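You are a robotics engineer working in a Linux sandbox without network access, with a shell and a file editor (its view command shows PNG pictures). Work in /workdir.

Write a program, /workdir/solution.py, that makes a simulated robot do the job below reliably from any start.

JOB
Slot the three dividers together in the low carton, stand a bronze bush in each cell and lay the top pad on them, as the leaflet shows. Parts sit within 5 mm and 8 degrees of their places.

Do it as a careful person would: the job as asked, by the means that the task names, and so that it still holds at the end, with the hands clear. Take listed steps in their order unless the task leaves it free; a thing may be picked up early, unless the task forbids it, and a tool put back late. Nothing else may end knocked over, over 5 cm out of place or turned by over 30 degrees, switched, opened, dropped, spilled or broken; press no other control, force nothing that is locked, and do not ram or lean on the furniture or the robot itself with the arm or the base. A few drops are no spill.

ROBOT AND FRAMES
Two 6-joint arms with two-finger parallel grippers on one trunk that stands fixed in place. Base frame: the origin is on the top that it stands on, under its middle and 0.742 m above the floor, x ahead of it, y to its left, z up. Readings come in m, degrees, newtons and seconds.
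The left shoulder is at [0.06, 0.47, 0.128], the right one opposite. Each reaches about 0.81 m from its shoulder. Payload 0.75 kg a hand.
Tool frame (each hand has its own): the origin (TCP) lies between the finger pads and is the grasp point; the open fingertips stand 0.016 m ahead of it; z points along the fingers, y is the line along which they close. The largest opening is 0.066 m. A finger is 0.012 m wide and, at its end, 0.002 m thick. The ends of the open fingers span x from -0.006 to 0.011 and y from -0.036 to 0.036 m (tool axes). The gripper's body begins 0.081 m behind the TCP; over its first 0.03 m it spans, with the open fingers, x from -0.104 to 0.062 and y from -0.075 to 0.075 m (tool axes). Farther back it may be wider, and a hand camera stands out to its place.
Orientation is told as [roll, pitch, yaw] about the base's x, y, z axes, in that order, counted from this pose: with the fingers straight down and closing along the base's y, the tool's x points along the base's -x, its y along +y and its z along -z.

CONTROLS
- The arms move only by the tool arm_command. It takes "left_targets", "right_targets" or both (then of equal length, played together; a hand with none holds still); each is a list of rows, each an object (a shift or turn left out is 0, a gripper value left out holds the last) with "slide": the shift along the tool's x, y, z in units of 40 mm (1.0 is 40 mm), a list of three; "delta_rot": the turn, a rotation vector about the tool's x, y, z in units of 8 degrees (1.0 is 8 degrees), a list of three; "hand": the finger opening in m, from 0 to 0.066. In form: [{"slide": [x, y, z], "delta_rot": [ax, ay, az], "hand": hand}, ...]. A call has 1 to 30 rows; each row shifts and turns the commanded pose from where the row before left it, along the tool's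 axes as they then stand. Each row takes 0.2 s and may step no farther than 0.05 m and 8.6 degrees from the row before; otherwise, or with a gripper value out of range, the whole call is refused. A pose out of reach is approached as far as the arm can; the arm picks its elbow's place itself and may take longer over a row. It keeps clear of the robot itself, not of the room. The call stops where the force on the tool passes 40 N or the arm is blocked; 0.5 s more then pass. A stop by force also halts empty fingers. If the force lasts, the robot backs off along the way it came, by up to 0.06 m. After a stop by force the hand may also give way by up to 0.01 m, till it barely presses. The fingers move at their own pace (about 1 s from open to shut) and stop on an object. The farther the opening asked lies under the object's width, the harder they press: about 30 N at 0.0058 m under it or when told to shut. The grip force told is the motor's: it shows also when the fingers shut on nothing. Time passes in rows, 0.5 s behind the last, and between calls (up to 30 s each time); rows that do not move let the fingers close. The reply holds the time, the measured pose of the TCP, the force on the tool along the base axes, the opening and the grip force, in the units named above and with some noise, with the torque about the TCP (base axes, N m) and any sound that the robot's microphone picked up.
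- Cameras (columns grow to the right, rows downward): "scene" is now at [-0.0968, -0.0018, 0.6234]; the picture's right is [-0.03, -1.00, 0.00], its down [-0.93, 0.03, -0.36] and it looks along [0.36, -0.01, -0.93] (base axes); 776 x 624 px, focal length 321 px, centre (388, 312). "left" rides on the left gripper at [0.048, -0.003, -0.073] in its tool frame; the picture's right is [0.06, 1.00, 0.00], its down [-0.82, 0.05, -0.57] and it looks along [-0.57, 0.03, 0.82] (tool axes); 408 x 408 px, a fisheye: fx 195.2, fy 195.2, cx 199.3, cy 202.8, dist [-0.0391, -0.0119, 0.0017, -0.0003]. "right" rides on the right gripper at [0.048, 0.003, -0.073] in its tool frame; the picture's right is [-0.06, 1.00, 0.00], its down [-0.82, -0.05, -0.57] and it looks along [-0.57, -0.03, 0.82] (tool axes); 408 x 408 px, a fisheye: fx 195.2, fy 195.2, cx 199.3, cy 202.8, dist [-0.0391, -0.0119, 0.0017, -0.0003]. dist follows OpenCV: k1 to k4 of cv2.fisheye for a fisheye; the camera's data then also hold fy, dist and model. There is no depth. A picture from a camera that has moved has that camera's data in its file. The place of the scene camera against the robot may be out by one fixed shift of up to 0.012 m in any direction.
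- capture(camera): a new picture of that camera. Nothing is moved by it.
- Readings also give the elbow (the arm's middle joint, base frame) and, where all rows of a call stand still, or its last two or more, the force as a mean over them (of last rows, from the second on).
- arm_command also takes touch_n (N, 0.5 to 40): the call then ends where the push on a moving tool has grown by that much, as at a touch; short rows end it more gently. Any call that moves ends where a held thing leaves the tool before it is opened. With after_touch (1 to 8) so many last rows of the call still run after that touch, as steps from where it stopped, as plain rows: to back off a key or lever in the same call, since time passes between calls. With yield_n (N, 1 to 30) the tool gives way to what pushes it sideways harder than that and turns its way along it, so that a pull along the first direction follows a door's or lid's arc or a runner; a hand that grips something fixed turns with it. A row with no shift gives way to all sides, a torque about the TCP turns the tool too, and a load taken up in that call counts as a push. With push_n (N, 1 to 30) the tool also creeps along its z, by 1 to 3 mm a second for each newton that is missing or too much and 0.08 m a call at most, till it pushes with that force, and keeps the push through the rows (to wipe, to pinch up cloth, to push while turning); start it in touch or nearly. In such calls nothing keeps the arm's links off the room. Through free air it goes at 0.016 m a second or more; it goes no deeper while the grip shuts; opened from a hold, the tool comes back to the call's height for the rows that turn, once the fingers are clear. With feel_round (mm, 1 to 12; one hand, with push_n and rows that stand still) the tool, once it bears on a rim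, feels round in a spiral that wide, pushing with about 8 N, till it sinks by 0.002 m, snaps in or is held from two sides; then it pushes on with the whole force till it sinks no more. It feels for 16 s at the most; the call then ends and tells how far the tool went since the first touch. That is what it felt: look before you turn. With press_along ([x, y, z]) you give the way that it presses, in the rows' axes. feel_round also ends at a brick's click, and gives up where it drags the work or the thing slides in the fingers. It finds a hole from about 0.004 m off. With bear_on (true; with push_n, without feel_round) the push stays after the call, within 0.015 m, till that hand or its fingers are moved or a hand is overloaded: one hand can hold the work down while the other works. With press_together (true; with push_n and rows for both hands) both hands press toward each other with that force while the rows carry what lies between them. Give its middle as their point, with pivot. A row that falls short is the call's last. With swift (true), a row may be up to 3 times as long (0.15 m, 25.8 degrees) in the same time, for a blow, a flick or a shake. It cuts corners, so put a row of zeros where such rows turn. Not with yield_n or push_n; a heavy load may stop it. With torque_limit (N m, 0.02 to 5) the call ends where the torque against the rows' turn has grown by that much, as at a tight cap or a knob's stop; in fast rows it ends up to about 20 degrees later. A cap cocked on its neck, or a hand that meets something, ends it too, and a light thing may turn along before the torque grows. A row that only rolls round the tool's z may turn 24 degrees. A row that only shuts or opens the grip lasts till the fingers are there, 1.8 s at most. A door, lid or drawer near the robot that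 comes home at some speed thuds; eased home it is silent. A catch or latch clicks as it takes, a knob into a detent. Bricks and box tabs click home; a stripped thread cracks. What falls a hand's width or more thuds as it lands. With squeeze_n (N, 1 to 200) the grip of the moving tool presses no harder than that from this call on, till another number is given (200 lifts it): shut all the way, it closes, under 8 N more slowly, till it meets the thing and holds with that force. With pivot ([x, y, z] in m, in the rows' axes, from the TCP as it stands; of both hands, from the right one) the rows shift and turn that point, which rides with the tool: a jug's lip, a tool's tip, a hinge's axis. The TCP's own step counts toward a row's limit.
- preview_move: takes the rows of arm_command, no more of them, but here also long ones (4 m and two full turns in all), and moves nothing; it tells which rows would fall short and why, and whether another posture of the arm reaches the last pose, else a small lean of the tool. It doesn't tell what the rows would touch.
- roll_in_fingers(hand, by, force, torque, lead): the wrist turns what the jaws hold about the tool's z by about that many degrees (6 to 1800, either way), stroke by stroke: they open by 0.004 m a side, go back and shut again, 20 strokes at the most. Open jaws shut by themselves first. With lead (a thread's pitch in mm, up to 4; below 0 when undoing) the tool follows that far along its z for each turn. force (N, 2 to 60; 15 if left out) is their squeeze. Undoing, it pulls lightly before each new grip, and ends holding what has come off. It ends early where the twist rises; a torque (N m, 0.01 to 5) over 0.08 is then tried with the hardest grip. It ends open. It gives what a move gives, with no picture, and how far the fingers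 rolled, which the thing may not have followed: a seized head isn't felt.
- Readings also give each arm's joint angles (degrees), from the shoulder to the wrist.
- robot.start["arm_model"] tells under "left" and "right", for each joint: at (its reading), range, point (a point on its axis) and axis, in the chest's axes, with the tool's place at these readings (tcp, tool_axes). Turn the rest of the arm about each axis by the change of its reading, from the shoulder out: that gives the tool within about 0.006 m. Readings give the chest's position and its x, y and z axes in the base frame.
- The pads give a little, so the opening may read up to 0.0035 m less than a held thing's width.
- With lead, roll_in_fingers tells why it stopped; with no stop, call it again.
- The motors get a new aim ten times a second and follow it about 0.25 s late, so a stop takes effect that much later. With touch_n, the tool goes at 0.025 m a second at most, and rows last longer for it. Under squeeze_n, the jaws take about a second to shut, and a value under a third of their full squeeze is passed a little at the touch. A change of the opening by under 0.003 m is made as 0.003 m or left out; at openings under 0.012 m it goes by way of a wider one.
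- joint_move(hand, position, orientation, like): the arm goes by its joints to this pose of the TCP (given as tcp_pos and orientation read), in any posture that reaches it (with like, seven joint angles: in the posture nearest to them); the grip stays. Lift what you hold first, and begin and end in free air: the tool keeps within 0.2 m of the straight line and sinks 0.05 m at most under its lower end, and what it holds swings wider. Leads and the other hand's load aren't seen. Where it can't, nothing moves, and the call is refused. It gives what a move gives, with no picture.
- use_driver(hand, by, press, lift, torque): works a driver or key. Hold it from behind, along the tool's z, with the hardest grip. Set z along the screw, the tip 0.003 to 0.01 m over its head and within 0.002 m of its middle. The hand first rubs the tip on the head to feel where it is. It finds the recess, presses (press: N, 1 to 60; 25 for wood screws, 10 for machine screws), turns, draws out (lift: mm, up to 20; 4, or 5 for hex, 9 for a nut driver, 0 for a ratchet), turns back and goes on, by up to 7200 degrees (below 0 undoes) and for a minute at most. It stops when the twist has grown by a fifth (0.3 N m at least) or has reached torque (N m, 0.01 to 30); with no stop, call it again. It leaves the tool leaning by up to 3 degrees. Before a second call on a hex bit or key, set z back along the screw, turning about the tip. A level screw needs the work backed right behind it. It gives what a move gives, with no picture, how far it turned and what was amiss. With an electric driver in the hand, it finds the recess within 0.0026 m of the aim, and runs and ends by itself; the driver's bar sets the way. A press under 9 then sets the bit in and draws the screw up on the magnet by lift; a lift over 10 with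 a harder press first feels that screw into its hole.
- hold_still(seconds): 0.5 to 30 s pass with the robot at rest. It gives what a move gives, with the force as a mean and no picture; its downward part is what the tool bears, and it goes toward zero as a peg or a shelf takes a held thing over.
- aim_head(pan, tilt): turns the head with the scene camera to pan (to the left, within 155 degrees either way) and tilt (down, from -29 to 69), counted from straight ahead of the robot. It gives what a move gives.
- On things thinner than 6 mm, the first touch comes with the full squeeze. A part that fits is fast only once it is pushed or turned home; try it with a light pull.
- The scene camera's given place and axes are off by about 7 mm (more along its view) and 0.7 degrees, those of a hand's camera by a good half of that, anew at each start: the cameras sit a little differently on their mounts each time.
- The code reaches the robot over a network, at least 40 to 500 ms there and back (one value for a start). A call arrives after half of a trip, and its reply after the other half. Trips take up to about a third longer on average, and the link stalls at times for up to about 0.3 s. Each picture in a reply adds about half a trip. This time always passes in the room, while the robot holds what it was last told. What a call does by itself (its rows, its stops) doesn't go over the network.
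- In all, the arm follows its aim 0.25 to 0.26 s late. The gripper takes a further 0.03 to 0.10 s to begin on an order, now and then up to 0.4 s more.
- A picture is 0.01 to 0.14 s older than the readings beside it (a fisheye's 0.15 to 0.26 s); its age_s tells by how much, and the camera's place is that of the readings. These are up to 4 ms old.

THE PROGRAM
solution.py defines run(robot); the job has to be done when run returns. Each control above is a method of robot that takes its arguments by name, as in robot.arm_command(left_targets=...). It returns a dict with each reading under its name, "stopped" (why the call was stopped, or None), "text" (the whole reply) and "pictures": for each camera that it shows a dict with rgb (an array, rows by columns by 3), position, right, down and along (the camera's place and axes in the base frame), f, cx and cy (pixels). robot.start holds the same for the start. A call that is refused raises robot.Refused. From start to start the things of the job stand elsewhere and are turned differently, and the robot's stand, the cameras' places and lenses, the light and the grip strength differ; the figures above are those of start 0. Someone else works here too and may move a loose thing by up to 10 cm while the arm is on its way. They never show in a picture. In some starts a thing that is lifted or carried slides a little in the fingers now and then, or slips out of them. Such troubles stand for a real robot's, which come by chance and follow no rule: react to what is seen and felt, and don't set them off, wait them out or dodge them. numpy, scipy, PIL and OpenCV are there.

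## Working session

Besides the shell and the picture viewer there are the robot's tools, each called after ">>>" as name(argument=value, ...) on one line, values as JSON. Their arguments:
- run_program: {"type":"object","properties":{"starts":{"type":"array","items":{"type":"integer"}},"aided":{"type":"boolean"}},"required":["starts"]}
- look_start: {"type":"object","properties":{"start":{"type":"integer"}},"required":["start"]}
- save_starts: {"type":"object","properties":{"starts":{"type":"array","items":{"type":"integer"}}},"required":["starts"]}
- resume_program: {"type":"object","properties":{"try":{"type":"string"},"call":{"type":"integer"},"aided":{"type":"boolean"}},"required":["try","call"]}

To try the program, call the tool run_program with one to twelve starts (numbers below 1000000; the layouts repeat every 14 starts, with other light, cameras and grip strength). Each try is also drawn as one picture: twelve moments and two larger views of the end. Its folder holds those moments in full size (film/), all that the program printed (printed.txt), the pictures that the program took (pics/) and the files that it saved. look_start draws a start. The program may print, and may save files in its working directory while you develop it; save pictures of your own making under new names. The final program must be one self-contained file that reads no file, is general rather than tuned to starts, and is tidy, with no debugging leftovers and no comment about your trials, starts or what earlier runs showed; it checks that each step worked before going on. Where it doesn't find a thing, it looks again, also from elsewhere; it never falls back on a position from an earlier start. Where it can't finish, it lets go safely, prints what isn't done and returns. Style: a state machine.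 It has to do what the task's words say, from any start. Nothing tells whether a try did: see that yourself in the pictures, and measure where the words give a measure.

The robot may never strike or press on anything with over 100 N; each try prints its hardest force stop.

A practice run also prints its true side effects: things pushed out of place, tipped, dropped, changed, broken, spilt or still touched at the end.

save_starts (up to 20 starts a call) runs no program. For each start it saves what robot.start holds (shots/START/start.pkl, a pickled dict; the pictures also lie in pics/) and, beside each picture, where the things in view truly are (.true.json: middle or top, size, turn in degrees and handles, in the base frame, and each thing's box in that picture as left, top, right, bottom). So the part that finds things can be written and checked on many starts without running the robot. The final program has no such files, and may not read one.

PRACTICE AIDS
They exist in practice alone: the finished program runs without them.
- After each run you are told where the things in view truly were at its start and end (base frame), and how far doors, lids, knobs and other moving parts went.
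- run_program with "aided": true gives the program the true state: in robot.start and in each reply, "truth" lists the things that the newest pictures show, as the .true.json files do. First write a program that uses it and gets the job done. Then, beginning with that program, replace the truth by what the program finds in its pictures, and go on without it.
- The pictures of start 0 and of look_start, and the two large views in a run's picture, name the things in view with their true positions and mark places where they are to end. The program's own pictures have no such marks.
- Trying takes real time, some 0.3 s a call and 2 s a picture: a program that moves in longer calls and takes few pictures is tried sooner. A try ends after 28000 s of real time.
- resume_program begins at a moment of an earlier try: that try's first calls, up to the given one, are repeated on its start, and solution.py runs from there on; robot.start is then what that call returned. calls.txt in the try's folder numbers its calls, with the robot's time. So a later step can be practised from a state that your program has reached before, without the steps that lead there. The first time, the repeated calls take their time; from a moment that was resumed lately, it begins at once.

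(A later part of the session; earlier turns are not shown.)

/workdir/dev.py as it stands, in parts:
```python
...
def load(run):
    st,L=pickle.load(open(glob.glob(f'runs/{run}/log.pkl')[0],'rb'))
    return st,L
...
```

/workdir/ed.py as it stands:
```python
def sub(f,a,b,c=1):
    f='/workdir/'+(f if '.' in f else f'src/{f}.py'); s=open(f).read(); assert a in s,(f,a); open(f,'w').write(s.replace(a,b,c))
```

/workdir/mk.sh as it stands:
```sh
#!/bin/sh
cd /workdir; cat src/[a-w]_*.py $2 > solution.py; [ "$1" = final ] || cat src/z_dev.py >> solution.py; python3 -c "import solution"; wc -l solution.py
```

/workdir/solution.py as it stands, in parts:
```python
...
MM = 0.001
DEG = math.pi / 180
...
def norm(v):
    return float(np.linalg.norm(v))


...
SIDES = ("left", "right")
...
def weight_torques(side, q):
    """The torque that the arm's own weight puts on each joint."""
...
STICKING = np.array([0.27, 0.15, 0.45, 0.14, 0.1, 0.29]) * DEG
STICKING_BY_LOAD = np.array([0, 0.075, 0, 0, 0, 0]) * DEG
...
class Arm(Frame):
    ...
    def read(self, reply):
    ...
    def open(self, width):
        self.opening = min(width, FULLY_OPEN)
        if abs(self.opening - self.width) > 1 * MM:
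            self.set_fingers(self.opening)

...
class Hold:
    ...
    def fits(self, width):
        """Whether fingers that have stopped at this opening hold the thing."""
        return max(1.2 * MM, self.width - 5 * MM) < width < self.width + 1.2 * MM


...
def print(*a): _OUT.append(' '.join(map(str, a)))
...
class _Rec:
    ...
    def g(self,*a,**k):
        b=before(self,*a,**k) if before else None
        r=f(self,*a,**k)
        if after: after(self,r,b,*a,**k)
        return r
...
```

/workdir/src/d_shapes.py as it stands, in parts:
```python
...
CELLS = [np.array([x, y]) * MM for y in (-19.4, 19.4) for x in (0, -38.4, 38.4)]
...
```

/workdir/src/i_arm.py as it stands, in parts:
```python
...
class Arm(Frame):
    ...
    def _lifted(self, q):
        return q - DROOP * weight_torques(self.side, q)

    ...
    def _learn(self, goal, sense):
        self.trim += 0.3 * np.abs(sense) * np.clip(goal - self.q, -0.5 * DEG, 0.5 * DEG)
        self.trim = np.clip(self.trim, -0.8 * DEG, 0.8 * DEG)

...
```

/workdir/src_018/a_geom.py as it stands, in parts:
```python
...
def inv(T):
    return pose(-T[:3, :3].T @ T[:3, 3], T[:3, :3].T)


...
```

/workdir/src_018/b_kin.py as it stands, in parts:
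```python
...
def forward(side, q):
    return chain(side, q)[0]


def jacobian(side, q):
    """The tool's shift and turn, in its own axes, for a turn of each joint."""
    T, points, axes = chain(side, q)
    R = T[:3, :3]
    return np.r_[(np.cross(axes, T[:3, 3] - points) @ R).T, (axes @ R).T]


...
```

```bash
cd /workdir && cat > t46.py <<'E'
import glob,pickle,sys,numpy as np
from solution import *
np.set_printoptions(precision=2,suppress=True,linewidth=200)
import builtins; print=builtins.print
for d in sorted(glob.glob(f'runs/{sys.argv[1]}*')):
    M=pickle.load(open(d+'/mov.pkl','rb'))
    for side in SIDES:
        m=[x for x in M if x['side']==side and x['state'] in('enter','insert','pick','lay_aside') and np.abs(x['goal']-x['q0']).max()<5*DEG]
        if len(m)<40: continue
        e=np.array([x['goal']-x['q'] for x in m])/DEG; s=np.array([x['sense'] for x in m])
        k=[(np.clip(e[:,j],-.8,.8)*s[:,j]).sum()/(s[:,j]**2).sum() for j in range(6)]
        print(d[5:],side[0],len(m),'short by',np.array(k),'sd',e.std(0),'rest',(e-s*k).std(0))
E
python3 t46.py 024
```

```text
024_start176 l 331 short by [ 0.16  0.07  0.11  0.03 -0.04  0.02] sd [0.13 0.15 0.31 0.15 0.22 0.18] rest [0.09 0.14 0.33 0.15 0.22 0.18]
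024_start176 r 197 short by [0.11 0.14 0.04 0.05 0.02 0.06] sd [0.08 0.2  0.21 0.12 0.21 0.15] rest [0.05 0.18 0.2  0.11 0.21 0.15]
024_start177 l 197 short by [ 0.07  0.04  0.05  0.05 -0.01  0.01] sd [0.08 0.15 0.19 0.15 0.21 0.2 ] rest [0.07 0.14 0.18 0.15 0.21 0.2 ]
024_start177 r 97 short by [0.13 0.05 0.05 0.01 0.03 0.08] sd [0.09 0.12 0.18 0.12 0.2  0.12] rest [0.07 0.11 0.18 0.12 0.2  0.11]
024_start178 l 124 short by [ 0.12  0.07 -0.03  0.06 -0.01  0.08] sd [0.06 0.14 0.24 0.09 0.22 0.11] rest [0.04 0.14 0.25 0.09 0.22 0.1 ]
024_start178 r 169 short by [0.11 0.05 0.04 0.02 0.03 0.08] sd [0.09 0.16 0.22 0.19 0.22 0.21] rest [0.07 0.15 0.22 0.19 0.22 0.19]
024_start179 l 118 short by [0.3  0.1  0.18 0.13 0.1  0.07] sd [0.2  0.16 0.28 0.34 0.26 0.37] rest [0.16 0.14 0.27 0.32 0.25 0.37]
024_start179 r 217 short by [0.07 0.02 0.01 0.02 0.03 0.04] sd [0.06 0.13 0.19 0.14 0.19 0.14] rest [0.05 0.13 0.18 0.14 0.18 0.14]
024_start181 l 145 short by [ 0.11  0.06 -0.02  0.   -0.02  0.05] sd [0.09 0.17 0.26 0.13 0.26 0.17] rest [0.06 0.16 0.27 0.13 0.26 0.17]
024_start181 r 149 short by [ 0.07  0.07 -0.02  0.02  0.    0.01] sd [0.06 0.16 0.23 0.19 0.22 0.2 ] rest [0.05 0.15 0.23 0.19 0.22 0.2 ]
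024_start182 l 232 short by [0.15 0.09 0.03 0.08 0.04 0.13] sd [0.1  0.16 0.26 0.15 0.24 0.21] rest [0.07 0.14 0.26 0.14 0.24 0.18]
024_start182 r 70 short by [0.11 0.02 0.12 0.08 0.02 0.05] sd [0.06 0.14 0.21 0.12 0.2  0.14] rest [0.05 0.14 0.2  0.12 0.2  0.14]
024_start183 l 208 short by [ 0.06  0.03 -0.03  0.01  0.03 -0.  ] sd [0.07 0.14 0.19 0.14 0.2  0.17] rest [0.07 0.13 0.2  0.14 0.19 0.17]
024_start183 r 100 short by [ 0.05  0.07 -0.01 -0.03  0.02  0.05] sd [0.07 0.14 0.34 0.12 0.29 0.17] rest [0.06 0.13 0.34 0.12 0.29 0.17]
024_start184 l 211 short by [ 0.11  0.04  0.16 -0.    0.04  0.03] sd [0.12 0.19 0.23 0.24 0.2  0.25] rest [0.1  0.18 0.22 0.24 0.19 0.25]
024_start184 r 122 short by [0.1  0.07 0.07 0.01 0.07 0.04] sd [0.07 0.22 0.46 0.11 0.33 0.15] rest [0.05 0.21 0.46 0.11 0.32 0.15]
024_start185 l 179 short by [ 0.05  0.04  0.03  0.   -0.01  0.06] sd [0.1  0.16 0.2  0.17 0.21 0.2 ] rest [0.1  0.15 0.19 0.17 0.22 0.2 ]
024_start185 r 184 short by [ 0.07  0.07 -0.05  0.04 -0.06  0.04] sd [0.07 0.17 0.39 0.14 0.28 0.2 ] rest [0.06 0.16 0.39 0.14 0.28 0.2 ]
024_start186 l 145 short by [0.08 0.09 0.08 0.06 0.06 0.08] sd [0.08 0.19 0.25 0.14 0.22 0.17] rest [0.07 0.17 0.24 0.14 0.21 0.16]
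024_start186 r 146 short by [0.08 0.06 0.   0.04 0.01 0.05] sd [0.05 0.16 0.2  0.13 0.21 0.17] rest [0.04 0.15 0.2  0.13 0.21 0.17]
024_start187 l 181 short by [ 0.08  0.11  0.01  0.    0.06 -0.  ] sd [0.07 0.17 0.2  0.13 0.23 0.16] rest [0.06 0.14 0.2  0.13 0.23 0.16]
024_start187 r 205 short by [0.1  0.11 0.04 0.05 0.02 0.06] sd [0.08 0.24 0.19 0.12 0.2  0.12] rest [0.05 0.21 0.18 0.11 0.2  0.12]
024_start188 l 189 short by [ 0.13  0.05  0.06 -0.01  0.04 -0.01] sd [0.09 0.15 0.22 0.13 0.21 0.13] rest [0.06 0.14 0.21 0.13 0.21 0.13]
024_start188 r 111 short by [ 0.08  0.05 -0.03  0.03 -0.    0.02] sd [0.05 0.11 0.14 0.12 0.16 0.15] rest [0.04 0.1  0.14 0.12 0.16 0.15]
```

```bash
cd /workdir && cat > t47.py <<'E'
import glob,pickle,sys,numpy as np
from solution import *
np.set_printoptions(precision=2,suppress=True,linewidth=200,sign=' ',floatmode='fixed')
import builtins; print=builtins.print
M=pickle.load(open(f'runs/{sys.argv[1]}/mov.pkl','rb'))
for x in M:
    if int(sys.argv[2])<=x['call']<=int(sys.argv[3]):
        s=x['side']; J=[1,2,4]
        lead=x['sense']*(STICKING+STICKING_BY_LOAD*np.abs(weight_torques(s,x['goal'])))
        print(x['call'],x['state'][:3],'want',(x['goal']-x['q0'])[J]/DEG,'moved',(x['q']-x['q0'])[J]/DEG,'trim',x['trim'][J]/DEG,'cmd-q',(x['goal']+x['trim']+lead-x['q'])[J]/DEG)
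E
python3 t47.py 024_start176 700 760
```

```text
700 car want [ 10.07  11.70 -29.53] moved [ 10.04  11.67 -29.47] trim [-0.00  0.00 -0.00] cmd-q [ 0.44 -0.42 -0.16]
703 ent want [-0.01  0.03 -1.12] moved [-0.06  1.32 -1.83] trim [ 0.17 -0.24  0.21] cmd-q [ 0.18 -1.42  0.82]
704 ent want [ 0.10 -0.67  0.05] moved [-0.00  0.57 -0.76] trim [ 0.17 -0.27  0.35] cmd-q [ 0.78 -1.96  1.19]
705 ent want [ 0.16 -0.63  0.15] moved [-0.01  0.36 -0.41] trim [ 0.18 -0.41  0.39] cmd-q [ 1.10 -1.85  1.05]
708 ent want [ 0.35 -0.62  0.18] moved [ 0.02 -0.04 -0.19] trim [ 0.23 -0.55  0.53] cmd-q [ 1.32 -1.59  0.99]
709 ent want [ 0.42  0.08 -0.38] moved [ 0.00  1.49 -1.18] trim [ 0.32 -0.69  0.63] cmd-q [ 1.50 -1.88  1.33]
710 ent want [ 0.52 -0.78  0.06] moved [ 0.22  0.00 -0.37] trim [ 0.44 -0.75  0.76] cmd-q [ 1.49 -1.97  1.23]
711 ins want [ 0.90 -1.73  0.79] moved [ 0.48 -0.20  0.19] trim [ 0.50 -0.76  0.76] cmd-q [ 1.68 -2.74  1.46]
714 ins want [ 0.77 -1.85  0.84] moved [ 0.33 -0.30  0.08] trim [ 0.59 -0.76  0.76] cmd-q [ 1.79 -2.76  1.61]
715 ins want [ 0.44 -1.55  0.75] moved [ 0.64 -0.59  0.55] trim [ 0.69 -0.77  0.77] cmd-q [ 1.25 -2.17  1.06]
716 ins want [-0.20 -0.96  0.20] moved [ 0.00 -0.05  0.28] trim [ 0.62 -0.78  0.78] cmd-q [-0.35 -2.14  0.80]
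718 rec want [-0.31 -3.27  3.59] moved [-0.47 -2.01  3.20] trim [ 0.49 -0.71  0.67] cmd-q [-0.11 -2.41  1.16]
719 rec want [ 0.12 -3.10  2.27] moved [ 0.02 -1.51  1.60] trim [ 0.49 -0.73  0.71] cmd-q [ 1.18 -2.77  1.49]
722 rec want [-10.06 -11.49  29.30] moved [-10.17 -11.41  29.32] trim [ 0.00  0.00 -0.00] cmd-q [ 0.44 -0.53  0.08]
725 car want [-2.71  3.34 -4.64] moved [-2.93  4.61 -5.08] trim [ 0.43 -0.68  0.68] cmd-q [-0.10 -1.49  1.02]
728 car want [ 10.20  11.45 -29.41] moved [ 10.04  11.71 -29.41] trim [ 0.00 -0.00 -0.00] cmd-q [ 0.58 -0.71 -0.10]
731 ent want [ 1.53 -2.86  2.47] moved [ 1.08 -1.41  2.06] trim [ 0.45 -0.72  0.72] cmd-q [ 1.65 -2.62  1.23]
732 ent want [ 0.50 -0.84 -0.25] moved [ 0.50 -0.20 -0.45] trim [ 0.57 -0.78  0.78] cmd-q [ 1.32 -1.87  0.88]
733 ent want [ 0.06 -0.04 -0.46] moved [-0.06  0.09 -0.33] trim [ 0.56 -0.79  0.79] cmd-q [ 0.97 -1.05  0.56]
736 ent want [ 0.62 -0.37  0.04] moved [ 0.18  0.29 -0.51] trim [ 0.56 -0.78  0.74] cmd-q [ 1.75 -1.89  1.31]
737 ent want [ 0.53  0.01 -0.20] moved [ 0.59  0.64 -0.40] trim [ 0.68 -0.79  0.76] cmd-q [ 1.38 -1.40  0.85]
738 ent want [ 0.04  0.01 -0.55] moved [ 0.03  0.39 -0.64] trim [ 0.66 -0.78  0.79] cmd-q [ 0.87 -1.14  0.78]
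739 ins want [ 0.61 -1.33  0.45] moved [ 0.52 -0.23  0.12] trim [ 0.63 -0.76  0.77] cmd-q [ 1.48 -2.32  1.19]
742 ins want [ 0.20 -0.93  0.03] moved [ 0.29 -0.16  0.12] trim [ 0.64 -0.78  0.78] cmd-q [ 1.32 -2.00  0.71]
743 ins want [-0.08 -0.77 -0.09] moved [ 0.06 -0.10 -0.14] trim [ 0.61 -0.78  0.76] cmd-q [ 0.06 -1.90  0.74]
744 ins want [-0.14 -0.67  0.05] moved [-0.02  0.01  0.02] trim [ 0.57 -0.79  0.75] cmd-q [-0.26 -1.92  0.81]
745 ins want [-0.12 -0.68  0.02] moved [-0.04  0.10 -0.06] trim [ 0.53 -0.79  0.74] cmd-q [-0.15 -2.02  0.83]
746 ins want [-0.08 -0.79  0.08] moved [ 0.01 -0.01 -0.23] trim [ 0.50 -0.78  0.73] cmd-q [ 0.00 -2.01  1.08]
747 ins want [-0.09 -0.77  0.30] moved [-0.02  0.00  0.19] trim [ 0.48 -0.78  0.76] cmd-q [-0.07 -2.01  0.97]
748 ins want [-0.08 -0.77  0.11] moved [-0.05 -0.00 -0.01] trim [ 0.45 -0.78  0.78] cmd-q [ 0.04 -2.01  0.97]
749 ins want [-0.03 -0.77  0.12] moved [-0.00  0.00  0.09] trim [ 0.44 -0.78  0.78] cmd-q [ 0.29 -2.01  0.89]
750 ins want [-0.02 -0.77  0.03] moved [-0.01 -0.04 -0.03] trim [ 0.43 -0.78  0.78] cmd-q [ 0.30 -1.96  0.85]
751 ins want [ 0.10 -0.08 -0.71] moved [-0.02  0.54 -1.17] trim [ 0.42 -0.79  0.76] cmd-q [ 1.07 -1.64  1.13]
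752 ins want [ 0.26  0.02 -0.31] moved [-0.03  0.83 -0.72] trim [ 0.44 -0.79  0.79] cmd-q [ 1.48 -1.56  1.11]
753 ins want [ 0.43 -0.21 -0.34] moved [ 0.52 -0.00 -0.12] trim [ 0.52 -0.79  0.79] cmd-q [ 1.19 -1.44  0.47]
754 ins want [ 0.07  0.38 -0.97] moved [-0.04  1.28 -1.28] trim [ 0.48 -0.78  0.70] cmd-q [ 0.95 -1.23  0.91]
755 ins want [ 0.29 -0.34 -0.43] moved [ 0.27 -0.04 -0.39] trim [ 0.49 -0.79  0.78] cmd-q [ 1.26 -1.54  0.64]
756 ins want [ 0.20  0.24 -0.77] moved [ 0.28  1.05 -0.84] trim [ 0.48 -0.78  0.76] cmd-q [ 1.16 -1.14  0.73]
757 ins want [ 0.11 -0.28 -0.65] moved [-0.00  0.01 -0.79] trim [ 0.45 -0.79  0.76] cmd-q [ 1.13 -1.53  0.80]
758 ins want [ 0.32  0.21 -0.58] moved [ 0.28  1.07 -0.77] trim [ 0.47 -0.79  0.79] cmd-q [ 1.27 -1.20  0.88]
759 ins want [ 0.27 -0.38 -0.52] moved [ 0.28 -0.01 -0.28] trim [ 0.47 -0.79  0.79] cmd-q [ 1.22 -1.60  0.45]
```

```bash
cd /workdir && cat src/b_kin.py && cat > t48.py <<'E'
import glob,pickle,sys,numpy as np
from solution import *
np.set_printoptions(precision=2,suppress=True,linewidth=200,sign=' ',floatmode='fixed')
import builtins; print=builtins.print
A=[]
for d in sorted(sum((glob.glob(f'runs/{p}*') for p in sys.argv[1:]),[])):
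    M=pickle.load(open(d+'/mov.pkl','rb'))
    for side in SIDES:
        out=[]
        for held in (0,1):
            m=[x for x in M if x['side']==side and x['state'] in('insert',) and (x['w']>0.004)==held and np.abs(x['goal']-x['q0']).max()<5*DEG]
            if len(m)<20: continue
            r=np.array([x['trim']+x['goal']-x['q'] for x in m])/DEG
            tq=np.array([(forward(side,x['goal'])[:3,:3]@jacobian(side,x['goal'])[:3])[2] for x in m])
            w=np.array([weight_torques(side,x['goal']) for x in m])
            print(d[5:],side[0],'bush ' if held else 'sheet',len(m),'r',np.median(r,0),'lever',np.median(tq,0)[[1,2,4]],'w',np.median(w,0)[[1,2,4]])
E
python3 t48.py 024 | sort -k3,3 -s
```

```text
# --------------------------------------------------------------------------
# Arm kinematics: waist, shoulder, elbow, forearm roll, wrist bend, wrist roll
# --------------------------------------------------------------------------

SIDES = ("left", "right")
SHOULDER = {"left": np.array([0.06, 0.47, 0.1281]), "right": np.array([0.06, -0.47, 0.1281])}
JOINT_SIGN = {"left": np.array([-1, 1, 1, -1, 1, -1]), "right": np.ones(6)}
UPPER_ARM = np.array([0.05955, 0.0, 0.3])
FOREARM = 0.3
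HAND_LENGTH = 0.1997
STRETCH = 0.601
JOINT_LOW = np.array([-173, -102, 2, -173, 8, -173]) * DEG
JOINT_HIGH = np.array([173, 69, 177, 173, 125, 173]) * DEG
FLANGE_TO_TOOL = np.array([[0.0, 0, 1], [0, 1, 0], [-1, 0, 0]])


def chain(side, q):
    """The tool's pose, and a point and the axis of each joint."""
    waist = rot(Z * q[0])
    elbow = SHOULDER[side] + waist @ rot(Y * q[1]) @ UPPER_ARM
    forearm = waist @ rot(Y * (q[1] + q[2] - math.pi / 2))
    wrist = elbow + forearm[:, 0] * FOREARM
    rolled = forearm @ rot(X * q[3])
    R = rolled @ rot(Y * q[4]) @ rot(X * q[5]) @ FLANGE_TO_TOOL
    points = np.array([SHOULDER[side], SHOULDER[side], elbow, wrist, wrist, wrist])
    axes = np.array([Z, waist[:, 1], waist[:, 1], forearm[:, 0], rolled[:, 1], R[:, 2]])
    return pose(wrist + R[:, 2] * HAND_LENGTH, R), points, axes


def forward(side, q):
    return chain(side, q)[0]


def jacobian(side, q):
    """The tool's shift and turn, in its own axes, for a turn of each joint."""
    T, points, axes = chain(side, q)
    R = T[:3, :3]
    return np.r_[(np.cross(axes, T[:3, 3] - points) @ R).T, (axes @ R).T]


def weight_torques(side, q):
    """The torque that the arm's own weight puts on each joint."""
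    T, points, axes = chain(side, q)
    torques = np.zeros(6)
    for centre, mass, joints in ((0.35 * points[1] + 0.65 * points[2], 0.8, 2),
                                 ((points[2] + points[3]) / 2, 0.75, 3), (apply(T, (-0.012, 0, -0.11)), 0.8, 6)):
        torques[:joints] += (np.cross(centre - points[:joints], -9.8 * mass * Z) * axes[:joints]).sum(1)
    return torques


def posture(side, T):
    """The joint angles for the tool pose T, or None.  At full stretch the tool may lean a little."""
    for _ in range(40):
        w = T[:3, 3] - T[:3, 2] * HAND_LENGTH - SHOULDER[side]
        if not STRETCH < norm(w) < STRETCH + 0.03:
            break
        T = pose(T[:3, 3], rot(unit(np.cross(T[:3, 2], w)) * 0.2 * DEG) @ T[:3, :3])
    reach, upper = norm(w), norm(UPPER_ARM)
    if not 0.05 < reach <= STRETCH:
        return None
    spread = math.acos((upper ** 2 + reach ** 2 - FOREARM ** 2) / (2 * upper * reach))
    bend = math.acos((reach ** 2 - upper ** 2 - FOREARM ** 2) / (2 * upper * FOREARM))
    crank = math.atan2(UPPER_ARM[0], UPPER_ARM[2])
    arm = [heading(w), math.acos(w[2] / reach) - spread - crank, bend + crank]
    forearm = rot(Z * arm[0]) @ rot(Y * (arm[1] + arm[2] - math.pi / 2))
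    M = forearm.T @ T[:3, :3] @ FLANGE_TO_TOOL.T
    q = np.array(arm + [math.atan2(M[1, 0], -M[2, 0]), math.acos(np.clip(M[0, 0], -1, 1)),
                        math.atan2(M[0, 1], M[0, 2])])
    return q if joint_room(q) > 0 else None


def joint_room(q):
    """How far the nearest joint is from the end of its range."""
    return min(np.min(q - JOINT_LOW), np.min(JOINT_HIGH - q))
024_start176 l bush  118 r [-0.23  0.41 -1.09  0.09  0.63 -0.05] lever [-0.48 -0.29  0.00] w [ 7.42  3.38  0.05]
024_start176 r bush  33 r [ 0.22  0.41 -0.58 -0.16  0.14  0.34] lever [-0.46 -0.28  0.00] w [ 6.85  3.26 -0.03]
024_start177 l bush  56 r [-0.00 -0.10 -0.11 -0.31  0.28  0.07] lever [-0.47 -0.29 -0.01] w [ 6.84  3.33  0.09]
024_start178 l bush  22 r [-0.21  0.17 -0.39 -0.14  0.13 -0.06] lever [-0.40 -0.28 -0.00] w [ 5.76  3.17  0.06]
024_start178 r bush  47 r [-0.03 -0.02 -0.09 -0.01 -0.05 -0.19] lever [-0.52 -0.29  0.00] w [ 7.87  3.35 -0.04]
024_start179 r bush  70 r [-0.11 -0.08 -0.15  0.15  0.02 -0.15] lever [-0.36 -0.27  0.01] w [ 5.12  3.14 -0.05]
024_start181 l bush  45 r [-0.15 -0.09 -0.29 -0.01  0.22 -0.10] lever [-0.49 -0.29 -0.00] w [ 7.45  3.41  0.07]
024_start181 r bush  24 r [ 0.05  0.29 -0.56 -0.17  0.24  0.16] lever [-0.45 -0.29 -0.01] w [ 6.67  3.36  0.07]
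024_start182 l bush  72 r [-0.19 -0.18  0.09 -0.06 -0.17 -0.24] lever [-0.50 -0.29  0.01] w [ 7.74  3.38 -0.00]
024_start183 l bush  65 r [-0.10  0.05 -0.42  0.04  0.04 -0.06] lever [-0.41 -0.27  0.01] w [ 6.15  3.20  0.01]
024_start184 l bush  56 r [-0.15 -0.50  0.51 -0.01  0.13 -0.22] lever [-0.40 -0.29 -0.01] w [ 5.52  3.25  0.09]
024_start185 l bush  54 r [-0.07 -0.04 -0.27  0.05  0.32 -0.13] lever [-0.42 -0.29 -0.01] w [ 5.95  3.26  0.01]
024_start185 r bush  39 r [ 0.03  0.40 -1.20  0.14  0.84 -0.02] lever [-0.52 -0.30  0.00] w [ 8.01  3.36 -0.06]
024_start186 l bush  48 r [ 0.16 -0.10  0.11 -0.18 -0.12  0.14] lever [-0.50 -0.30 -0.00] w [ 7.59  3.39 -0.02]
024_start186 r bush  22 r [-0.06 -0.11 -0.05  0.26 -0.09  0.09] lever [-0.44 -0.28 -0.00] w [ 6.42  3.20 -0.05]
024_start187 l bush  58 r [-0.18  0.06  0.07 -0.00 -0.31  0.00] lever [-0.48 -0.30 -0.01] w [ 7.16  3.37 -0.02]
024_start187 r bush  43 r [ 0.06  0.03 -0.26 -0.11  0.36  0.07] lever [-0.45 -0.28  0.00] w [ 6.71  3.31  0.06]
024_start188 l bush  60 r [-0.15 -0.18  0.16 -0.11 -0.01 -0.04] lever [-0.48 -0.29 -0.00] w [ 7.30  3.37  0.07]
024_start176 r sheet 31 r [ 0.11  0.26 -0.07 -0.01 -0.11  0.18] lever [-0.46 -0.28  0.00] w [ 7.01  3.25  0.02]
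024_start177 r sheet 37 r [-0.17  0.05  0.14  0.01 -0.09 -0.02] lever [-0.49 -0.29 -0.00] w [ 7.44  3.35  0.02]
024_start178 l sheet 39 r [-0.04  0.40 -0.46 -0.10  0.25 -0.01] lever [-0.43 -0.27  0.00] w [ 6.47  3.19  0.01]
024_start179 r sheet 27 r [ 0.11 -0.01  0.38 -0.11 -0.38  0.06] lever [-0.38 -0.26  0.01] w [ 5.44  3.09  0.06]
024_start181 r sheet 40 r [ 0.04  0.11  0.03 -0.00  0.01  0.08] lever [-0.45 -0.28 -0.01] w [ 6.81  3.25  0.02]
024_start182 r sheet 36 r [-0.08 -0.14  0.38  0.24  0.01 -0.08] lever [-0.44 -0.28 -0.00] w [ 6.70  3.23  0.02]
024_start183 r sheet 42 r [-0.08  0.14 -0.04  0.04 -0.08 -0.14] lever [-0.54 -0.29  0.01] w [ 8.10  3.45 -0.00]
024_start184 r sheet 43 r [-0.08 -0.02  0.12  0.03 -0.06  0.01] lever [-0.54 -0.30 -0.00] w [ 8.51  3.45 -0.00]
024_start185 r sheet 38 r [-0.06  0.22 -0.52  0.16  0.28 -0.00] lever [-0.54 -0.30 -0.00] w [ 8.45  3.46  0.02]
024_start186 r sheet 39 r [ 0.02  0.14 -0.05  0.07 -0.06  0.13] lever [-0.46 -0.28  0.00] w [ 7.00  3.27  0.01]
024_start187 r sheet 37 r [-0.01  0.08 -0.07  0.05  0.06  0.11] lever [-0.46 -0.28  0.00] w [ 7.08  3.28 -0.01]
024_start188 r sheet 41 r [-0.09  0.15 -0.09  0.03  0.06 -0.08] lever [-0.46 -0.28  0.00] w [ 7.07  3.25 -0.00]
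```

```bash
cd /workdir && cat > t49.py <<'E'
import glob,pickle,sys,numpy as np
from solution import *
np.set_printoptions(precision=3,suppress=True,linewidth=200,sign=' ',floatmode='fixed')
import builtins; print=builtins.print
S=[]
for d in sorted(sum((glob.glob(f'runs/{p}*') for p in sys.argv[1:]),[])):
    M=pickle.load(open(d+'/mov.pkl','rb'))
    for side in SIDES:
        m=[x for x in M if x['side']==side]
        for x in m: x['J']=forward(side,x['goal'])[:3,:3]@jacobian(side,x['goal'])[:3]
        S.append(m)
def ev(g,slow,lim=.8,span=40):
    E=[];F=[]
    for m in S:
        t=np.zeros(6);u=np.zeros(6);since=0
        for x in m:
            far=norm(x['goal']-x['q0']); since=0 if far>20*DEG else since+1
            t=u+(t-u)*math.exp(-far/(span*DEG))
            e=x['trim']+x['goal']-x['q']-t
            if x['state'] in('pick','enter','insert','lay_aside'): (F if since<4 else E).append(norm(x['J']@e)/MM)
            t=np.clip(t+g*np.abs(x['sense'])*np.clip(e,-.5*DEG,.5*DEG),u-lim*DEG,u+lim*DEG)
            u=np.clip(u+slow*(t-u),-.9*DEG,.9*DEG)
    return np.percentile(E,[50,90,99]),np.percentile(F,[50,90,99])
for a in ((.3,0),(.3,0,1.5),(.3,.02),(.3,.04),(.3,.08),(.2,.08),(.2,.04),(.3,.15)): print(a,*ev(*a))
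E
python3 t49.py 023 024
```

```text
(0.3, 0) [ 1.179  2.687  5.263] [ 1.308  2.739  4.911]
(0.3, 0, 1.5) [ 1.160  2.585  5.188] [ 1.309  2.739  4.911]
(0.3, 0.02) [ 1.122  2.453  5.021] [ 1.176  2.251  3.690]
(0.3, 0.04) [ 1.130  2.461  5.093] [ 1.177  2.267  3.720]
(0.3, 0.08) [ 1.139  2.469  5.298] [ 1.183  2.288  3.788]
(0.2, 0.08) [ 1.194  2.588  6.325] [ 1.251  2.398  4.021]
(0.2, 0.04) [ 1.191  2.574  6.270] [ 1.252  2.387  3.866]
(0.3, 0.15) [ 1.145  2.487  5.283] [ 1.188  2.290  4.106]
```

```bash
cd /workdir && cat > e_.py <<'E'
from ed import sub
sub('i_arm',"""        self.aim, self.trim, self.aim_known = forward(side, self.q), np.zeros(6), False
""","""        self.aim, self.aim_known = forward(side, self.q), False
        self.trim, self.bias = np.zeros(6), np.zeros(6)
""")
sub('i_arm',"self._lifted(q) + self.trim + lead","self._lifted(q) + self.bias + self.trim + lead")
sub('i_arm',"""    def _learn(self, goal, sense):
        self.trim += 0.3 * np.abs(sense) * np.clip(goal - self.q, -0.5 * DEG, 0.5 * DEG)
        self.trim = np.clip(self.trim, -0.8 * DEG, 0.8 * DEG)
""","""    def _learn(self, goal, sense):
        \"\"\"Makes up for what the joints missed: quickly by the trim, which fades, and for good by the bias.\"\"\"
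        self.trim += 0.3 * np.abs(sense) * np.clip(goal - self.q, -0.5 * DEG, 0.5 * DEG)
        self.bias = np.clip(self.bias + 0.03 * self.trim, -0.9 * DEG, 0.9 * DEG)
        self.trim = np.clip(0.97 * self.trim, -0.8 * DEG, 0.8 * DEG)
""")
sub('i_arm',"STICKING = np.array([0.27,","STICKING = np.array([0.31,")
sub('z_dev',"trim=s.trim.copy()","trim=s.trim+s.bias")
E
python3 e_.py && ./mk.sh; for s in 183 185 187; do echo == $s; grep -n -B13 -A1 'Setback' runs/024_start$s/dev.txt | grep -v ' carton@.* ok' | cut -c1-200 | head -70; done
```

```text
2545 solution.py
== 183
151-   f94 right short divider@right ok s0.95 n34 chi1 -0.1 -0.2 0.3 -0.1 -0.1 -0.4
152-[355s c214] enter right short divider [190.  71.  77.] [77. 48. 36.  1. 99. 45.] 0.0028
155-   f97 left short divider@right ok s0.73 n50 chi0 -0.3 -0.0 -1.1 -0.0 0.3 0.0
156-   f98 right short divider@right ok s0.86 n35 chi1 0.3 -0.0 0.4 -0.1 -0.0 0.1
157-   lower 76..65 -0.0 -0.2 1.2 | -1.1 0.3 -0.7 | 0.6 -0.3 -3.3
160-   f101 left short divider@right ok s0.75 n47 chi0 -0.1 -0.0 -0.2 0.0 -0.0 0.0
161-   f102 right short divider@right ok s0.78 n34 chi0 0.1 -0.1 0.2 -0.0 -0.2 -0.0
162-   settle 0 True [ 0.6 -0.4  0.1] 0.5
163-   lower 62..53 -0.9 0.2 3.7 | -0.4 0.3 3.7 | -0.3 0.3 3.7
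164:Setback: the short divider caught on an edge.
165-[365s c224] recover
== 185
429-[897s c586] insert
432-   f242 left bush@right ok s0.68 n29 chi0 0.6 0.1 0.1 0.0 -1.2 -0.0
433-   f243 right bush@right ok s0.76 n49 chi1 -0.6 -0.0 0.0 0.0 1.1 0.0
434-   inhand top [  3.5 -12.    8.3] axis [ 0.1 -1.3] w 0.005
435-   settle 1 True [-0.1 -0.   0.8] 0.3
436-   lower 51..12 -0.2 -3.2 -3.0 | -0.2 -0.2 -0.3 | -0.4 -3.2 -3.7 | -0.6 -2.5 -3.2 | 0.4 -2.8 -4.5 | 0.5 -0.2 -1.1 | -0.1 -2.9 -3.0 | 0.0 -1.9 -3.3 | -0.2 -2.8 -4.2
439-   f246 left bush@right ok s0.69 n15 chi0 0.1 -0.0 -0.7 0.0 -0.1 -0.0
440-   f247 right bush@right ok s0.83 n38 chi0 -0.3 -0.0 0.0 0.0 0.5 0.0
441-   inhand top [  3.6 -12.    8.8] axis [ 0.5 -1.3] w 0.005
442:Setback: the bush did not go home.
443-[908s c601] recover
== 187
444-   inhand top [  3.2 -12.3   8.9] axis [ 1.7 -1. ] w 0.0051
445-[1034s c593] release
446-[1044s c597] check
448-   f250 left bush@carton NO s0.56 n23 chi2 0.9 1.7 0.3 -0.4 0.3 0.0
450-   f252 right bush@carton ok s0.77 n46 chi12 3.3 4.1 -0.2 -0.3 0.6 0.0
451-   f253 left long divider@carton ok s0.89 n17 chi0 -0.0 0.0 0.0 -0.0 -0.0 0.5
452-   f254 right long divider@carton ok s0.81 n60 chi0 -0.3 -0.2 0.0 0.1 -0.1 -0.4
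453-   f255 left short divider@carton NO s0.62 n16 chi0 0.2 0.0 0.0 -0.0 0.0 1.1
454-   f256 right short divider@carton ok s0.89 n33 chi6 -0.1 0.7 0.1 -0.3 -0.0 9.5
455-   f257 left short divider@carton ok s0.92 n21 chi0 -0.1 -0.1 0.0 -0.1 -0.1 0.4
456-   f258 right short divider@carton ok s0.90 n35 chi0 0.1 -0.1 0.0 0.1 0.1 -0.3
457:Setback: the bush is not in its place.
458-[1044s c599] recover
--
505-   f280 right long divider@carton ok s0.83 n88 chi2 -0.3 0.7 0.1 -0.2 -0.1 2.4
506-   f281 right short divider@carton ok s0.83 n51 chi1 -0.2 0.5 0.1 0.1 -0.1 -0.1
507-   f282 right short divider@carton ok s0.86 n55 chi1 -0.7 -0.2 0.1 -0.1 -0.1 1.0
509-   f284 right long divider@carton ok s0.74 n63 chi0 -0.0 0.2 0.1 0.0 -0.0 -0.2
510-   f285 right short divider@carton ok s0.84 n36 chi0 -0.1 0.0 0.0 -0.2 0.0 -0.3
511-   f286 right short divider@carton ok s0.84 n39 chi0 -0.0 0.1 0.1 0.0 0.0 0.0
513-[1156s c663] carry right bush [136. -47.  94.] [ 77.  17.  85.   1.  79. 104.] 0.0048
514-[1156s c663] lay_aside
515-   f288 right bush@right NO s0.34 n50 chi2 1.2 -0.3 1.6 -0.2 0.9 0.1
516-   f289 right bush@right NO s0.39 n55 chi1 0.8 -0.5 5.3 -0.1 -0.6 0.1
517-   f290 right bush@right NO s0.37 n52 chi2 0.7 -0.3 3.3 -0.1 0.9 0.1
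518:Setback: the bush is not seen in the fingers.
519-[1167s c667] recover
```

```bash
cd /workdir && sed -n '420,470p' runs/024_start187/dev.txt | grep -E 'lower|settle|inhand|TRUE|BELIEF|\]' | cut -c1-240; grep -n -E 'Setback|TRUE|BELIEF|from carton' runs/024_start187/dev.txt | cut -c1-250 | sed -n '7,30p'
```

```text
   inhand top [  3.  -12.2   9.4] axis [ 1.  -1.2] w 0.0051
   lower 76..65 -1.2 0.4 -0.1 | -1.2 1.0 -1.5 | -1.0 -0.6 -1.9
   inhand top [  3.  -12.2   9.2] axis [ 1.  -1.1] w 0.0051
   settle 0 True [-0.9 -0.4  1.8] 0.3
   lower 62..53 -0.8 0.5 0.7 | -0.1 0.2 -0.8
[1018s c577] insert
   inhand top [  3.  -12.2   9.3] axis [ 1.2 -1.1] w 0.0051
   settle 2 True [-0.9  0.4  0.4] 0.4
   lower 51..10 0.6 0.5 -1.6 | 0.6 0.7 -0.1 | 0.3 -0.4 0.3 | 0.4 -0.1 -0.2 | 0.4 -0.6 -0.2 | 0.6 0.8 0.4 | 0.5 -0.3 -0.4 | 0.4 0.1 0.5 | 0.4 -0.8 -1.1
   inhand top [  3.2 -12.3   8.9] axis [ 1.7 -1. ] w 0.0051
[1034s c593] release
[1044s c597] check
[1044s c599] recover
[1047s c600] survey
[1063s c606] choose
   hold MAKESHIFT [ 0. 12. 29.] points [ 0.  0. -1.] closes [0. 1. 0.] opening 0.0095 from carton
[1072s c608] pick right bush [100. -10.  31.] [ 83.  21.  79.   0.  79. 129.] 0.0658
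   settle 1 True [-0.6  0.9  0.5] 0.1
   settle 1 True [-0.5  0.5  0.5] 0.1
254:   BELIEF long (-0.1 -0.1 6.9 y1 t0) short(-19.0 -0.5 6.6 y0 t0) short(18.8 -0.2 6.6 y-1 t0) bush(0.6 -19.9 30.9 y0 t0)
255:   TRUE long (0 0 30 y1 t0) short(-19 -0 30 y0 t0) short(19 0 30 y-1 t0) bronz(0 -19 31 y-0 t180)
322:   BELIEF long (-0.1 -0.0 6.9 y1 t0) short(-18.6 -0.4 6.6 y0 t0) short(19.0 -0.0 6.7 y-0 t0) bush(0.6 -19.9 30.9 y0 t0) bush(-37.4 -19.5 30.9 y0 t0)
323:   TRUE long (0 0 30 y1 t0) short(-19 -0 30 y0 t0) short(19 0 30 y-1 t0) bronz(0 -19 31 y-0 t180) bronz(-38 -19 31 y-0 t0)
389:   BELIEF long (-0.2 -0.0 6.9 y1 t0) short(-18.6 -0.4 6.7 y1 t0) short(19.0 -0.1 6.8 y-0 t0) bush(38.7 -20.3 30.7 y-0 t0) bush(0.6 -19.8 30.9 y0 t0) bush(-37.4 -19.5 30.9 y0 t0)
390:   TRUE long (0 0 30 y1 t0) short(-19 -0 30 y0 t0) short(19 0 30 y-1 t0) bronz(0 -19 31 y-0 t180) bronz(-38 -19 31 y-0 t0) bronz(38 -19 31 y0 t180)
457:Setback: the bush is not in its place.
461:   hold MAKESHIFT [ 0. 12. 29.] points [ 0.  0. -1.] closes [0. 1. 0.] opening 0.0095 from carton
489:   BELIEF long (-0.7 -0.3 7.0 y1 t0) short(-19.5 -0.5 6.8 y10 t1) short(19.0 -0.2 6.9 y-0 t0) bush(38.7 -20.3 30.7 y-0 t0) bush(-1.4 18.7 30.8 y-0 t1) bush(0.6 -19.8 30.9 y0 t0) bush(-37.3 -19.5 30.9 y0 t0)
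490:   TRUE long (-1 -0 30 y1 t0) short(-20 -0 30 y10 t0) short(18 0 30 y-1 t0) bronz(0 -19 31 y-0 t180) bronz(-38 -19 31 y-0 t0) bronz(-2 18 31 y-0 t0) bronz(38 -19 31 y0 t180)
493:   hold MAKESHIFT [ 0. 12. 29.] points [ 0.  0. -1.] closes [0. 1. 0.] opening 0.0095 from carton
518:Setback: the bush is not seen in the fingers.
538:   hold MAKESHIFT [ 0. 12. 29.] points [ 0.  0. -1.] closes [0. 1. 0.] opening 0.0095 from carton
600:   BELIEF long (-0.7 0.3 7.2 y2 t0) short(-19.9 -0.4 7.0 y-1 t0) short(19.0 0.8 7.0 y1 t0) bush(38.7 -20.3 30.7 y-0 t0) bush(-1.4 18.7 30.9 y-0 t1) bush(-0.2 -19.1 30.9 y0 t0)
601:   TRUE long (-1 -0 30 y2 t0) short(-20 -0 30 y-2 t0) short(18 0 30 y0 t0) bronz(-1 -19 31 y-0 t180) bronz(-2 18 31 y-0 t0) bronz(39 -20 31 y0 t180)
653:   BELIEF long (-0.6 0.4 7.2 y2 t0) short(-19.8 -0.5 7.0 y-1 t0) short(19.2 0.7 7.0 y1 t0) bush(38.7 -20.3 30.7 y-0 t0) bush(-1.4 18.7 30.9 y-0 t1) bush(-0.2 -19.0 30.9 y0 t0) bush(-39.4 -19.9 30.8 y-0 t0)
654:   TRUE long (-1 -0 30 y2 t0) short(-20 -0 30 y-2 t0) short(18 0 30 y0 t0) bronz(-1 -19 31 y-0 t180) bronz(-40 -20 31 y-0 t0) bronz(-2 18 31 y-0 t0) bronz(39 -20 31 y0 t180)
721:   BELIEF long (-0.7 0.5 7.2 y2 t0) short(-19.9 -0.4 7.0 y-1 t0) short(19.1 0.7 7.1 y1 t1) bush(38.7 -20.3 30.7 y-0 t0) bush(-1.4 18.7 30.9 y-0 t1) bush(-0.2 -19.0 30.9 y0 t0) bush(-39.4 -19.9 30.9 y-0 t0) bush(-38.8 19.0 31.2 y0 t0)
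722:   TRUE long (-1 -0 30 y2 t0) short(-20 -0 30 y-1 t0) short(18 0 30 y0 t0) bronz(-1 -19 31 y-0 t180) bronz(-38 18 31 y-0 t0) bronz(-40 -20 31 y-0 t0) bronz(-2 18 31 y-0 t0) bronz(39 -20 31 y0 t180)
802:   BELIEF long (-0.5 0.3 7.1 y2 t0) short(-19.7 -0.4 7.0 y-1 t0) short(19.2 0.6 7.1 y1 t0) bush(38.7 -20.3 30.7 y-0 t1) bush(-1.5 18.7 30.9 y-0 t1) bush(-0.2 -19.0 30.9 y0 t0) bush(-39.4 -19.9 30.9 y-0 t0) bush(38.4 20.6 31.0 y0 t0) bush(-38.8 19
803:   TRUE long (-1 -0 30 y2 t0) short(-20 -0 30 y-1 t0) short(18 0 30 y0 t0) bronz(-1 -19 31 y-0 t180) bronz(-38 18 31 y-0 t0) bronz(38 21 31 y-0 t0) bronz(-40 -20 31 y-0 t0) bronz(-2 18 31 y-0 t0) bronz(39 -20 31 y0 t180)
840:   BELIEF top p(0.1 0.1 57.0 y0 t0) long (-0.5 0.2 7.1 y2 t0) short(-19.6 -0.4 7.1 y-1 t0) short(19.2 0.6 7.1 y1 t0) bush(38.7 -20.3 30.7 y-0 t1) bush(-1.4 18.7 30.9 y-0 t1) bush(-0.2 -19.0 30.9 y0 t0) bush(-39.4 -19.9 30.9 y-0 t0) bush(38.4 20.7
841:   TRUE long (-1 1 30 y2 t0) short(-20 1 30 y-1 t0) short(18 1 30 y0 t0) bronz(-1 -18 31 y-0 t180) bronz(-39 19 31 y-0 t0) bronz(38 22 31 y-0 t0) bronz(-40 -19 31 y-0 t0) bronz(-3 19 31 y-0 t0) bronz(37 -19 31 y0 t180) top p(-1 1 69 y0 t0)
```

```bash
cd /workdir && cat src/d_shapes.py | sed -n '120,201p'
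```

```text
        return (np.vstack([apply(T, points) for (points, _), T in each]),
                np.vstack([tangents @ T[:3, :3].T for (_, tangents), T in each]))

    def hit(self, eye, directions):
        return cast([(shape, shifted(T, -eye)) for shape, T in self.parts], directions)[:2]


def cast(things, directions):
    """Ray lengths, surface normals and the index of the thing met, among [(shape, pose)]."""
    length, normals = np.full(len(directions), FAR), np.zeros_like(directions)
    which = np.full(len(directions), -1)
    for index, (shape, T) in enumerate(things):
        t, n = shape.hit(inv(T)[:3, 3], directions @ T[:3, :3])
        nearer = t < length
        length[nearer], normals[nearer], which[nearer] = t[nearer], n[nearer] @ T[:3, :3].T, index
    return length, normals, which


def middle(shape):
    corners = np.vstack(shape.hulls)
    return (corners.min(0) + corners.max(0)) / 2


def alike(shape, T, U, shift, turn):
    """Whether two poses of a shape differ by less than a shift and a turn, its symmetry aside."""
    D = inv(T) @ U
    if shape is BUSH:
        angle = math.acos(min(1.0, abs(D[2, 2])))
    else:
        angle = min(norm(rotvec(D)), norm(rotvec(D @ HALF_TURN)))
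    return angle < turn and norm(apply(D, middle(shape)) - middle(shape)) < shift


def upended(shape, T):
    return T @ pose(middle(shape), rot(X * math.pi)) @ pose(-middle(shape))


def laid_flat(shape, T):
    """The pose nearest to T in which a shape rests with one of its sides on the level zero."""
    up, centre = max(np.r_[T[:3, :3].T, -T[:3, :3].T], key=lambda axis: axis[2]), apply(T, middle(shape))
    T = pose(centre, swing(up, Z)) @ shifted(T, -centre)
    return shifted(T, -Z * apply(T, np.vstack(shape.hulls))[:, 2].min())


def slotted_divider(length, slots, up):
    """A divider with flared slots that open upward or downward."""
    rim, mouth = (48, 43) if up else (0, 5)
    profile = [(-length / 2, 48 - rim), (-length / 2, rim)]
    for x in slots:
        profile += [(x - 5, rim), (x - 2.5, mouth), (x - 2.5, 24), (x + 2.5, 24), (x + 2.5, mouth), (x + 5, rim)]
    profile += [(length / 2, rim), (length / 2, 48 - rim)]
    faces = [np.array([(x, y, z) for x, z in profile]) * MM for y in (-2, 2)]
    edges = list(zip(*faces)) + [(face[k - 1], face[k]) for face in faces for k in range(len(face))]
    boxes = [block(length, 4, *sorted((48 - rim, 24)))]
    for gap, levels in ((2.5, (24, mouth)), (5, (mouth, rim))):
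        cuts = [-length / 2] + [x + s * gap for x in slots for s in (-1, 1)] + [length / 2]
        boxes += [block(b - a, 4, *sorted(levels), x=(a + b) / 2) for a, b in zip(cuts[::2], cuts[1::2])]
    return Blocks(boxes, edges)


CARTON = Blocks([block(119, 81, 0, 6)]
                + [block(119, 3, 0, 64, y=y) for y in (-39, 39)]
                + [block(3, 81, 0, 64, x=x) for x in (-58, 58)],
                block_edges(block(119, 81, 0, 64)) + block_edges(block(112.7, 74.5, 6, 64)))
BATTENS = Blocks([block(90, 8, 0, 17, y=y) for y in (-46, 46)]
                 + [block(8, 51, 0, 17, x=x) for x in (-65.5, 65.5)])
HOLDER = Blocks([block(120, 120, 0, 12)]
                + [block(111, 5.2, 12, 24, y=y + s * 5.3) for y in (-40, 0, 40) for s in (-1, 1)])
LONG_DIVIDER = slotted_divider(109, (-19, 19), up=True)
SHORT_DIVIDER = slotted_divider(71, (0,), up=False)
PAD = Blocks([block(107, 69, 0, 4), block(30, 4, 4, 26)])
BUSH = Tube()
PACKING_ORDER = (LONG_DIVIDER, SHORT_DIVIDER, BUSH, PAD)
LEAFLET = Blocks([block(8, 424, -2, 282, x=-3)])
LEAFLET_AND_STAND = block(130, 430, -40, 290, x=-62)

# Where the dividers stand in their holder, and where the parts belong in the carton.
GROOVES = [pose((0, k * HOLDER_PITCH, HOLDER_FLOOR)) for k in (-1, 0, 1)]
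SEATS = {LONG_DIVIDER: [pose(CARTON_FLOOR * Z)],
         SHORT_DIVIDER: [flat_pose(x, 0, CARTON_FLOOR, math.pi / 2) for x in (-SLOT_X, SLOT_X)],
         BUSH: [flat_pose(*cell, CARTON_FLOOR + BUSH_LENGTH / 2, 0) for cell in CELLS],
         PAD: [pose((CARTON_FLOOR + BUSH_LENGTH) * Z)]}
```

```bash
cd /workdir && cat > t50.py <<'E'
import glob,pickle,sys,re,numpy as np
from solution import *
import builtins; print=builtins.print
R=[]
for d in sorted(sum((glob.glob(f'runs/{p}*') for p in sys.argv[1:]),[])):
    F=pickle.load(open(d+'/fits.pkl','rb')); L=open(d+'/dev.txt').read().split('\n')
    for i,l in enumerate(L):
        if l.endswith('] check'):
            low=[x for x in L[max(0,i-16):i] if x.startswith('   lower 51')]
            fs=[]
            for x in L[i+1:]:
                m=re.match(r'   f(\d+) ',x)
                if not m: break
                fs.append(F[int(m[1])])
            b=[f for f in fs if f['name']=='bush' and f['ok']]
            if not b or not low: continue
            C=[f for f in fs if f['name']=='carton'][-1]['pose']; g=inv(C)@b[-1]['guess']; p=(inv(C)@b[-1]['pose'])[:3,3]/MM
            cell=np.array(min(CELLS,key=lambda c:norm(np.array(c)/MM-p[:2])))/MM
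            v=g[:2,1]; mid=abs(cell[0])<5; s=np.array([np.sign(v[0]) if mid else np.sign(cell[0]),np.sign(cell[1])]); v=v*s
            sh=[f for f in fs if f['name']=='short divider' and f['ok']]
            tw={}
            for f in sh: k=(inv(C)@f['pose'])[0,3]>0; tw[k]=tw.get(k,0)+f['d'][5]/DEG
            R.append((mid,round(math.degrees(math.atan2(v[1],v[0]))/30)*30%360,int(re.match(r'   lower 51\.\.(\d+)',low[-1])[1]),*((p[:2]-cell)*s),norm(p[:2]-cell),max(map(abs,tw.values()),default=0)))
R=np.array(R)
for k in sorted({tuple(r[:2]) for r in R}):
    r=R[(R[:,:2]==k).all(1)]; print('mid' if k[0] else 'cor',k[1],'n',len(r),'h',r[:,2].mean().round(1),'shift',r[:,3:5].mean(0).round(1),'dist mean/max',r[:,5].mean().round(1),r[:,5].max().round(1),'twist mean/max',r[:,6].mean().round(1),r[:,6].max().round(1))
E
python3 t50.py 023 024; grep -n 'CELLS' src/d_shapes.py src/a_geom.py | head -3
```

```text
cor 150.0 n 1 h 9.0 shift [0.4 0. ] dist mean/max 0.4 0.4 twist mean/max 0.3 0.3
cor 180.0 n 10 h 10.4 shift [0.1 0.6] dist mean/max 1.4 2.1 twist mean/max 0.8 2.9
cor 210.0 n 58 h 9.3 shift [0.2 0.4] dist mean/max 1.1 2.4 twist mean/max 0.7 8.3
cor 240.0 n 30 h 9.4 shift [ 0.4 -0.1] dist mean/max 1.2 2.7 twist mean/max 0.4 4.6
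cor 270.0 n 3 h 10.7 shift [ 1.2 -0.3] dist mean/max 1.5 1.9 twist mean/max 0.4 0.6
mid 0.0 n 1 h 10.0 shift [-0.8  0.4] dist mean/max 0.9 0.9 twist mean/max 0.4 0.4
mid 300.0 n 21 h 9.4 shift [ 1.1 -0.5] dist mean/max 2.1 5.0 twist mean/max 1.8 8.3
mid 330.0 n 35 h 9.2 shift [0.9 0.4] dist mean/max 1.6 5.2 twist mean/max 1.0 10.6
src/d_shapes.py:14:CELLS = [np.array([x, y]) * MM for y in (-19.4, 19.4) for x in (0, -38.4, 38.4)]
src/d_shapes.py:200:         BUSH: [flat_pose(*cell, CARTON_FLOOR + BUSH_LENGTH / 2, 0) for cell in CELLS],
```

```bash
cd /workdir && cat > t51.py <<'E'
import glob,pickle,sys,re,numpy as np
from solution import *
import builtins; print=builtins.print
np.set_printoptions(precision=2,suppress=True,linewidth=200)
R=[];N=[]
for d in sorted(sum((glob.glob(f'runs/{p}*') for p in sys.argv[1:]),[])):
    F=pickle.load(open(d+'/fits.pkl','rb')); L=open(d+'/dev.txt').read().split('\n')
    for i,l in enumerate(L):
        if l.endswith('] check'):
            low=[x for x in L[max(0,i-16):i] if x.startswith('   lower 51')]
            inh=[x for x in L[max(0,i-16):i] if x.startswith('   inhand')]
            fs=[]
            for x in L[i+1:]:
                m=re.match(r'   f(\d+) ',x)
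                if not m: break
                fs.append(F[int(m[1])])
            b=[f for f in fs if f['name']=='bush' and f['ok']]
            if not b or not low or not inh: continue
            g=b[0]['guess']; sh=sum(f['d'][:2] for f in b)/MM
            miss=np.array(list(map(float,low[-1].split('|')[-1].split()))); m=g[:3,:3].T@miss
            v=list(map(float,re.findall(r'-?\d+\.\d*',inh[-1])))
            h=int(re.match(r'   lower 51\.\.(\d+)',low[-1])[1])
            R.append((*(sh-m[:2]),*m,h,*v[:5],v[5]*1000)); N.append(d[5:])
R=np.array(R); print(len(R),'swing x,y | miss | h | top | axis | w'); print(R.mean(0)); print(R.std(0)); print(np.corrcoef(R.T)[1]); print(np.corrcoef(R.T)[0])
for k in np.argsort(-np.hypot(R[:,0],R[:,1]))[:10]: print(N[k],R[k])
E
python3 t51.py 023 024
```

```text
159 swing x,y | miss | h | top | axis | w
[ -0.1   -0.03   0.01   0.11  -0.11   9.4    3.69 -12.04   9.31   0.92  -0.8    4.91]
[1.05 0.9  0.61 0.62 0.89 1.36 0.46 0.13 1.22 1.27 0.27 0.14]
[ 0.15  1.    0.01 -0.06  0.19  0.01 -0.03 -0.16  0.05 -0.04  0.    0.05]
[ 1.    0.15  0.02 -0.08  0.   -0.1   0.12  0.01 -0.02  0.11  0.05  0.04]
024_start187 [  3.27   3.16   0.05   0.89  -1.1   10.     3.2  -12.3    8.9    1.7   -1.     5.1 ]
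023_start175 [  3.86   1.01   0.63   0.21   0.7    8.     4.4  -12.2    9.6    6.5   -0.5    4.8 ]
023_start175 [  3.84   0.24  -0.07  -0.21  -0.2    8.     4.3  -12.2    9.3    5.3   -0.5    4.8 ]
024_start178 [  0.96   3.13  -0.99   0.28   0.4   10.     2.6  -12.2    9.9    1.    -1.     4.9 ]
023_start180 [  1.84   2.    -0.11  -0.4    0.4   10.     3.3  -11.9    8.5   -1.6   -0.5    5.1 ]
023_start168 [ -2.52  -0.7   -0.08   1.66  -0.7    9.     3.6  -12.1    8.5    3.6   -1.1    5.  ]
023_start175 [ -2.32   0.7   -0.34   0.38   0.1    8.     2.6  -12.2   10.2    2.1   -0.9    4.8 ]
024_start185 [  0.8    2.19  -0.42   1.28   0.1   11.     3.6  -12.     8.8    0.9   -1.1    5.  ]
024_start179 [ -1.93   1.25   0.25   0.37   0.3   10.     4.6  -12.2    8.8   -0.9   -0.7    4.6 ]
023_start170 [ -1.84  -1.37   0.3    0.7   -0.5    9.     3.8  -12.1    8.7    0.3   -1.1    5.  ]
```

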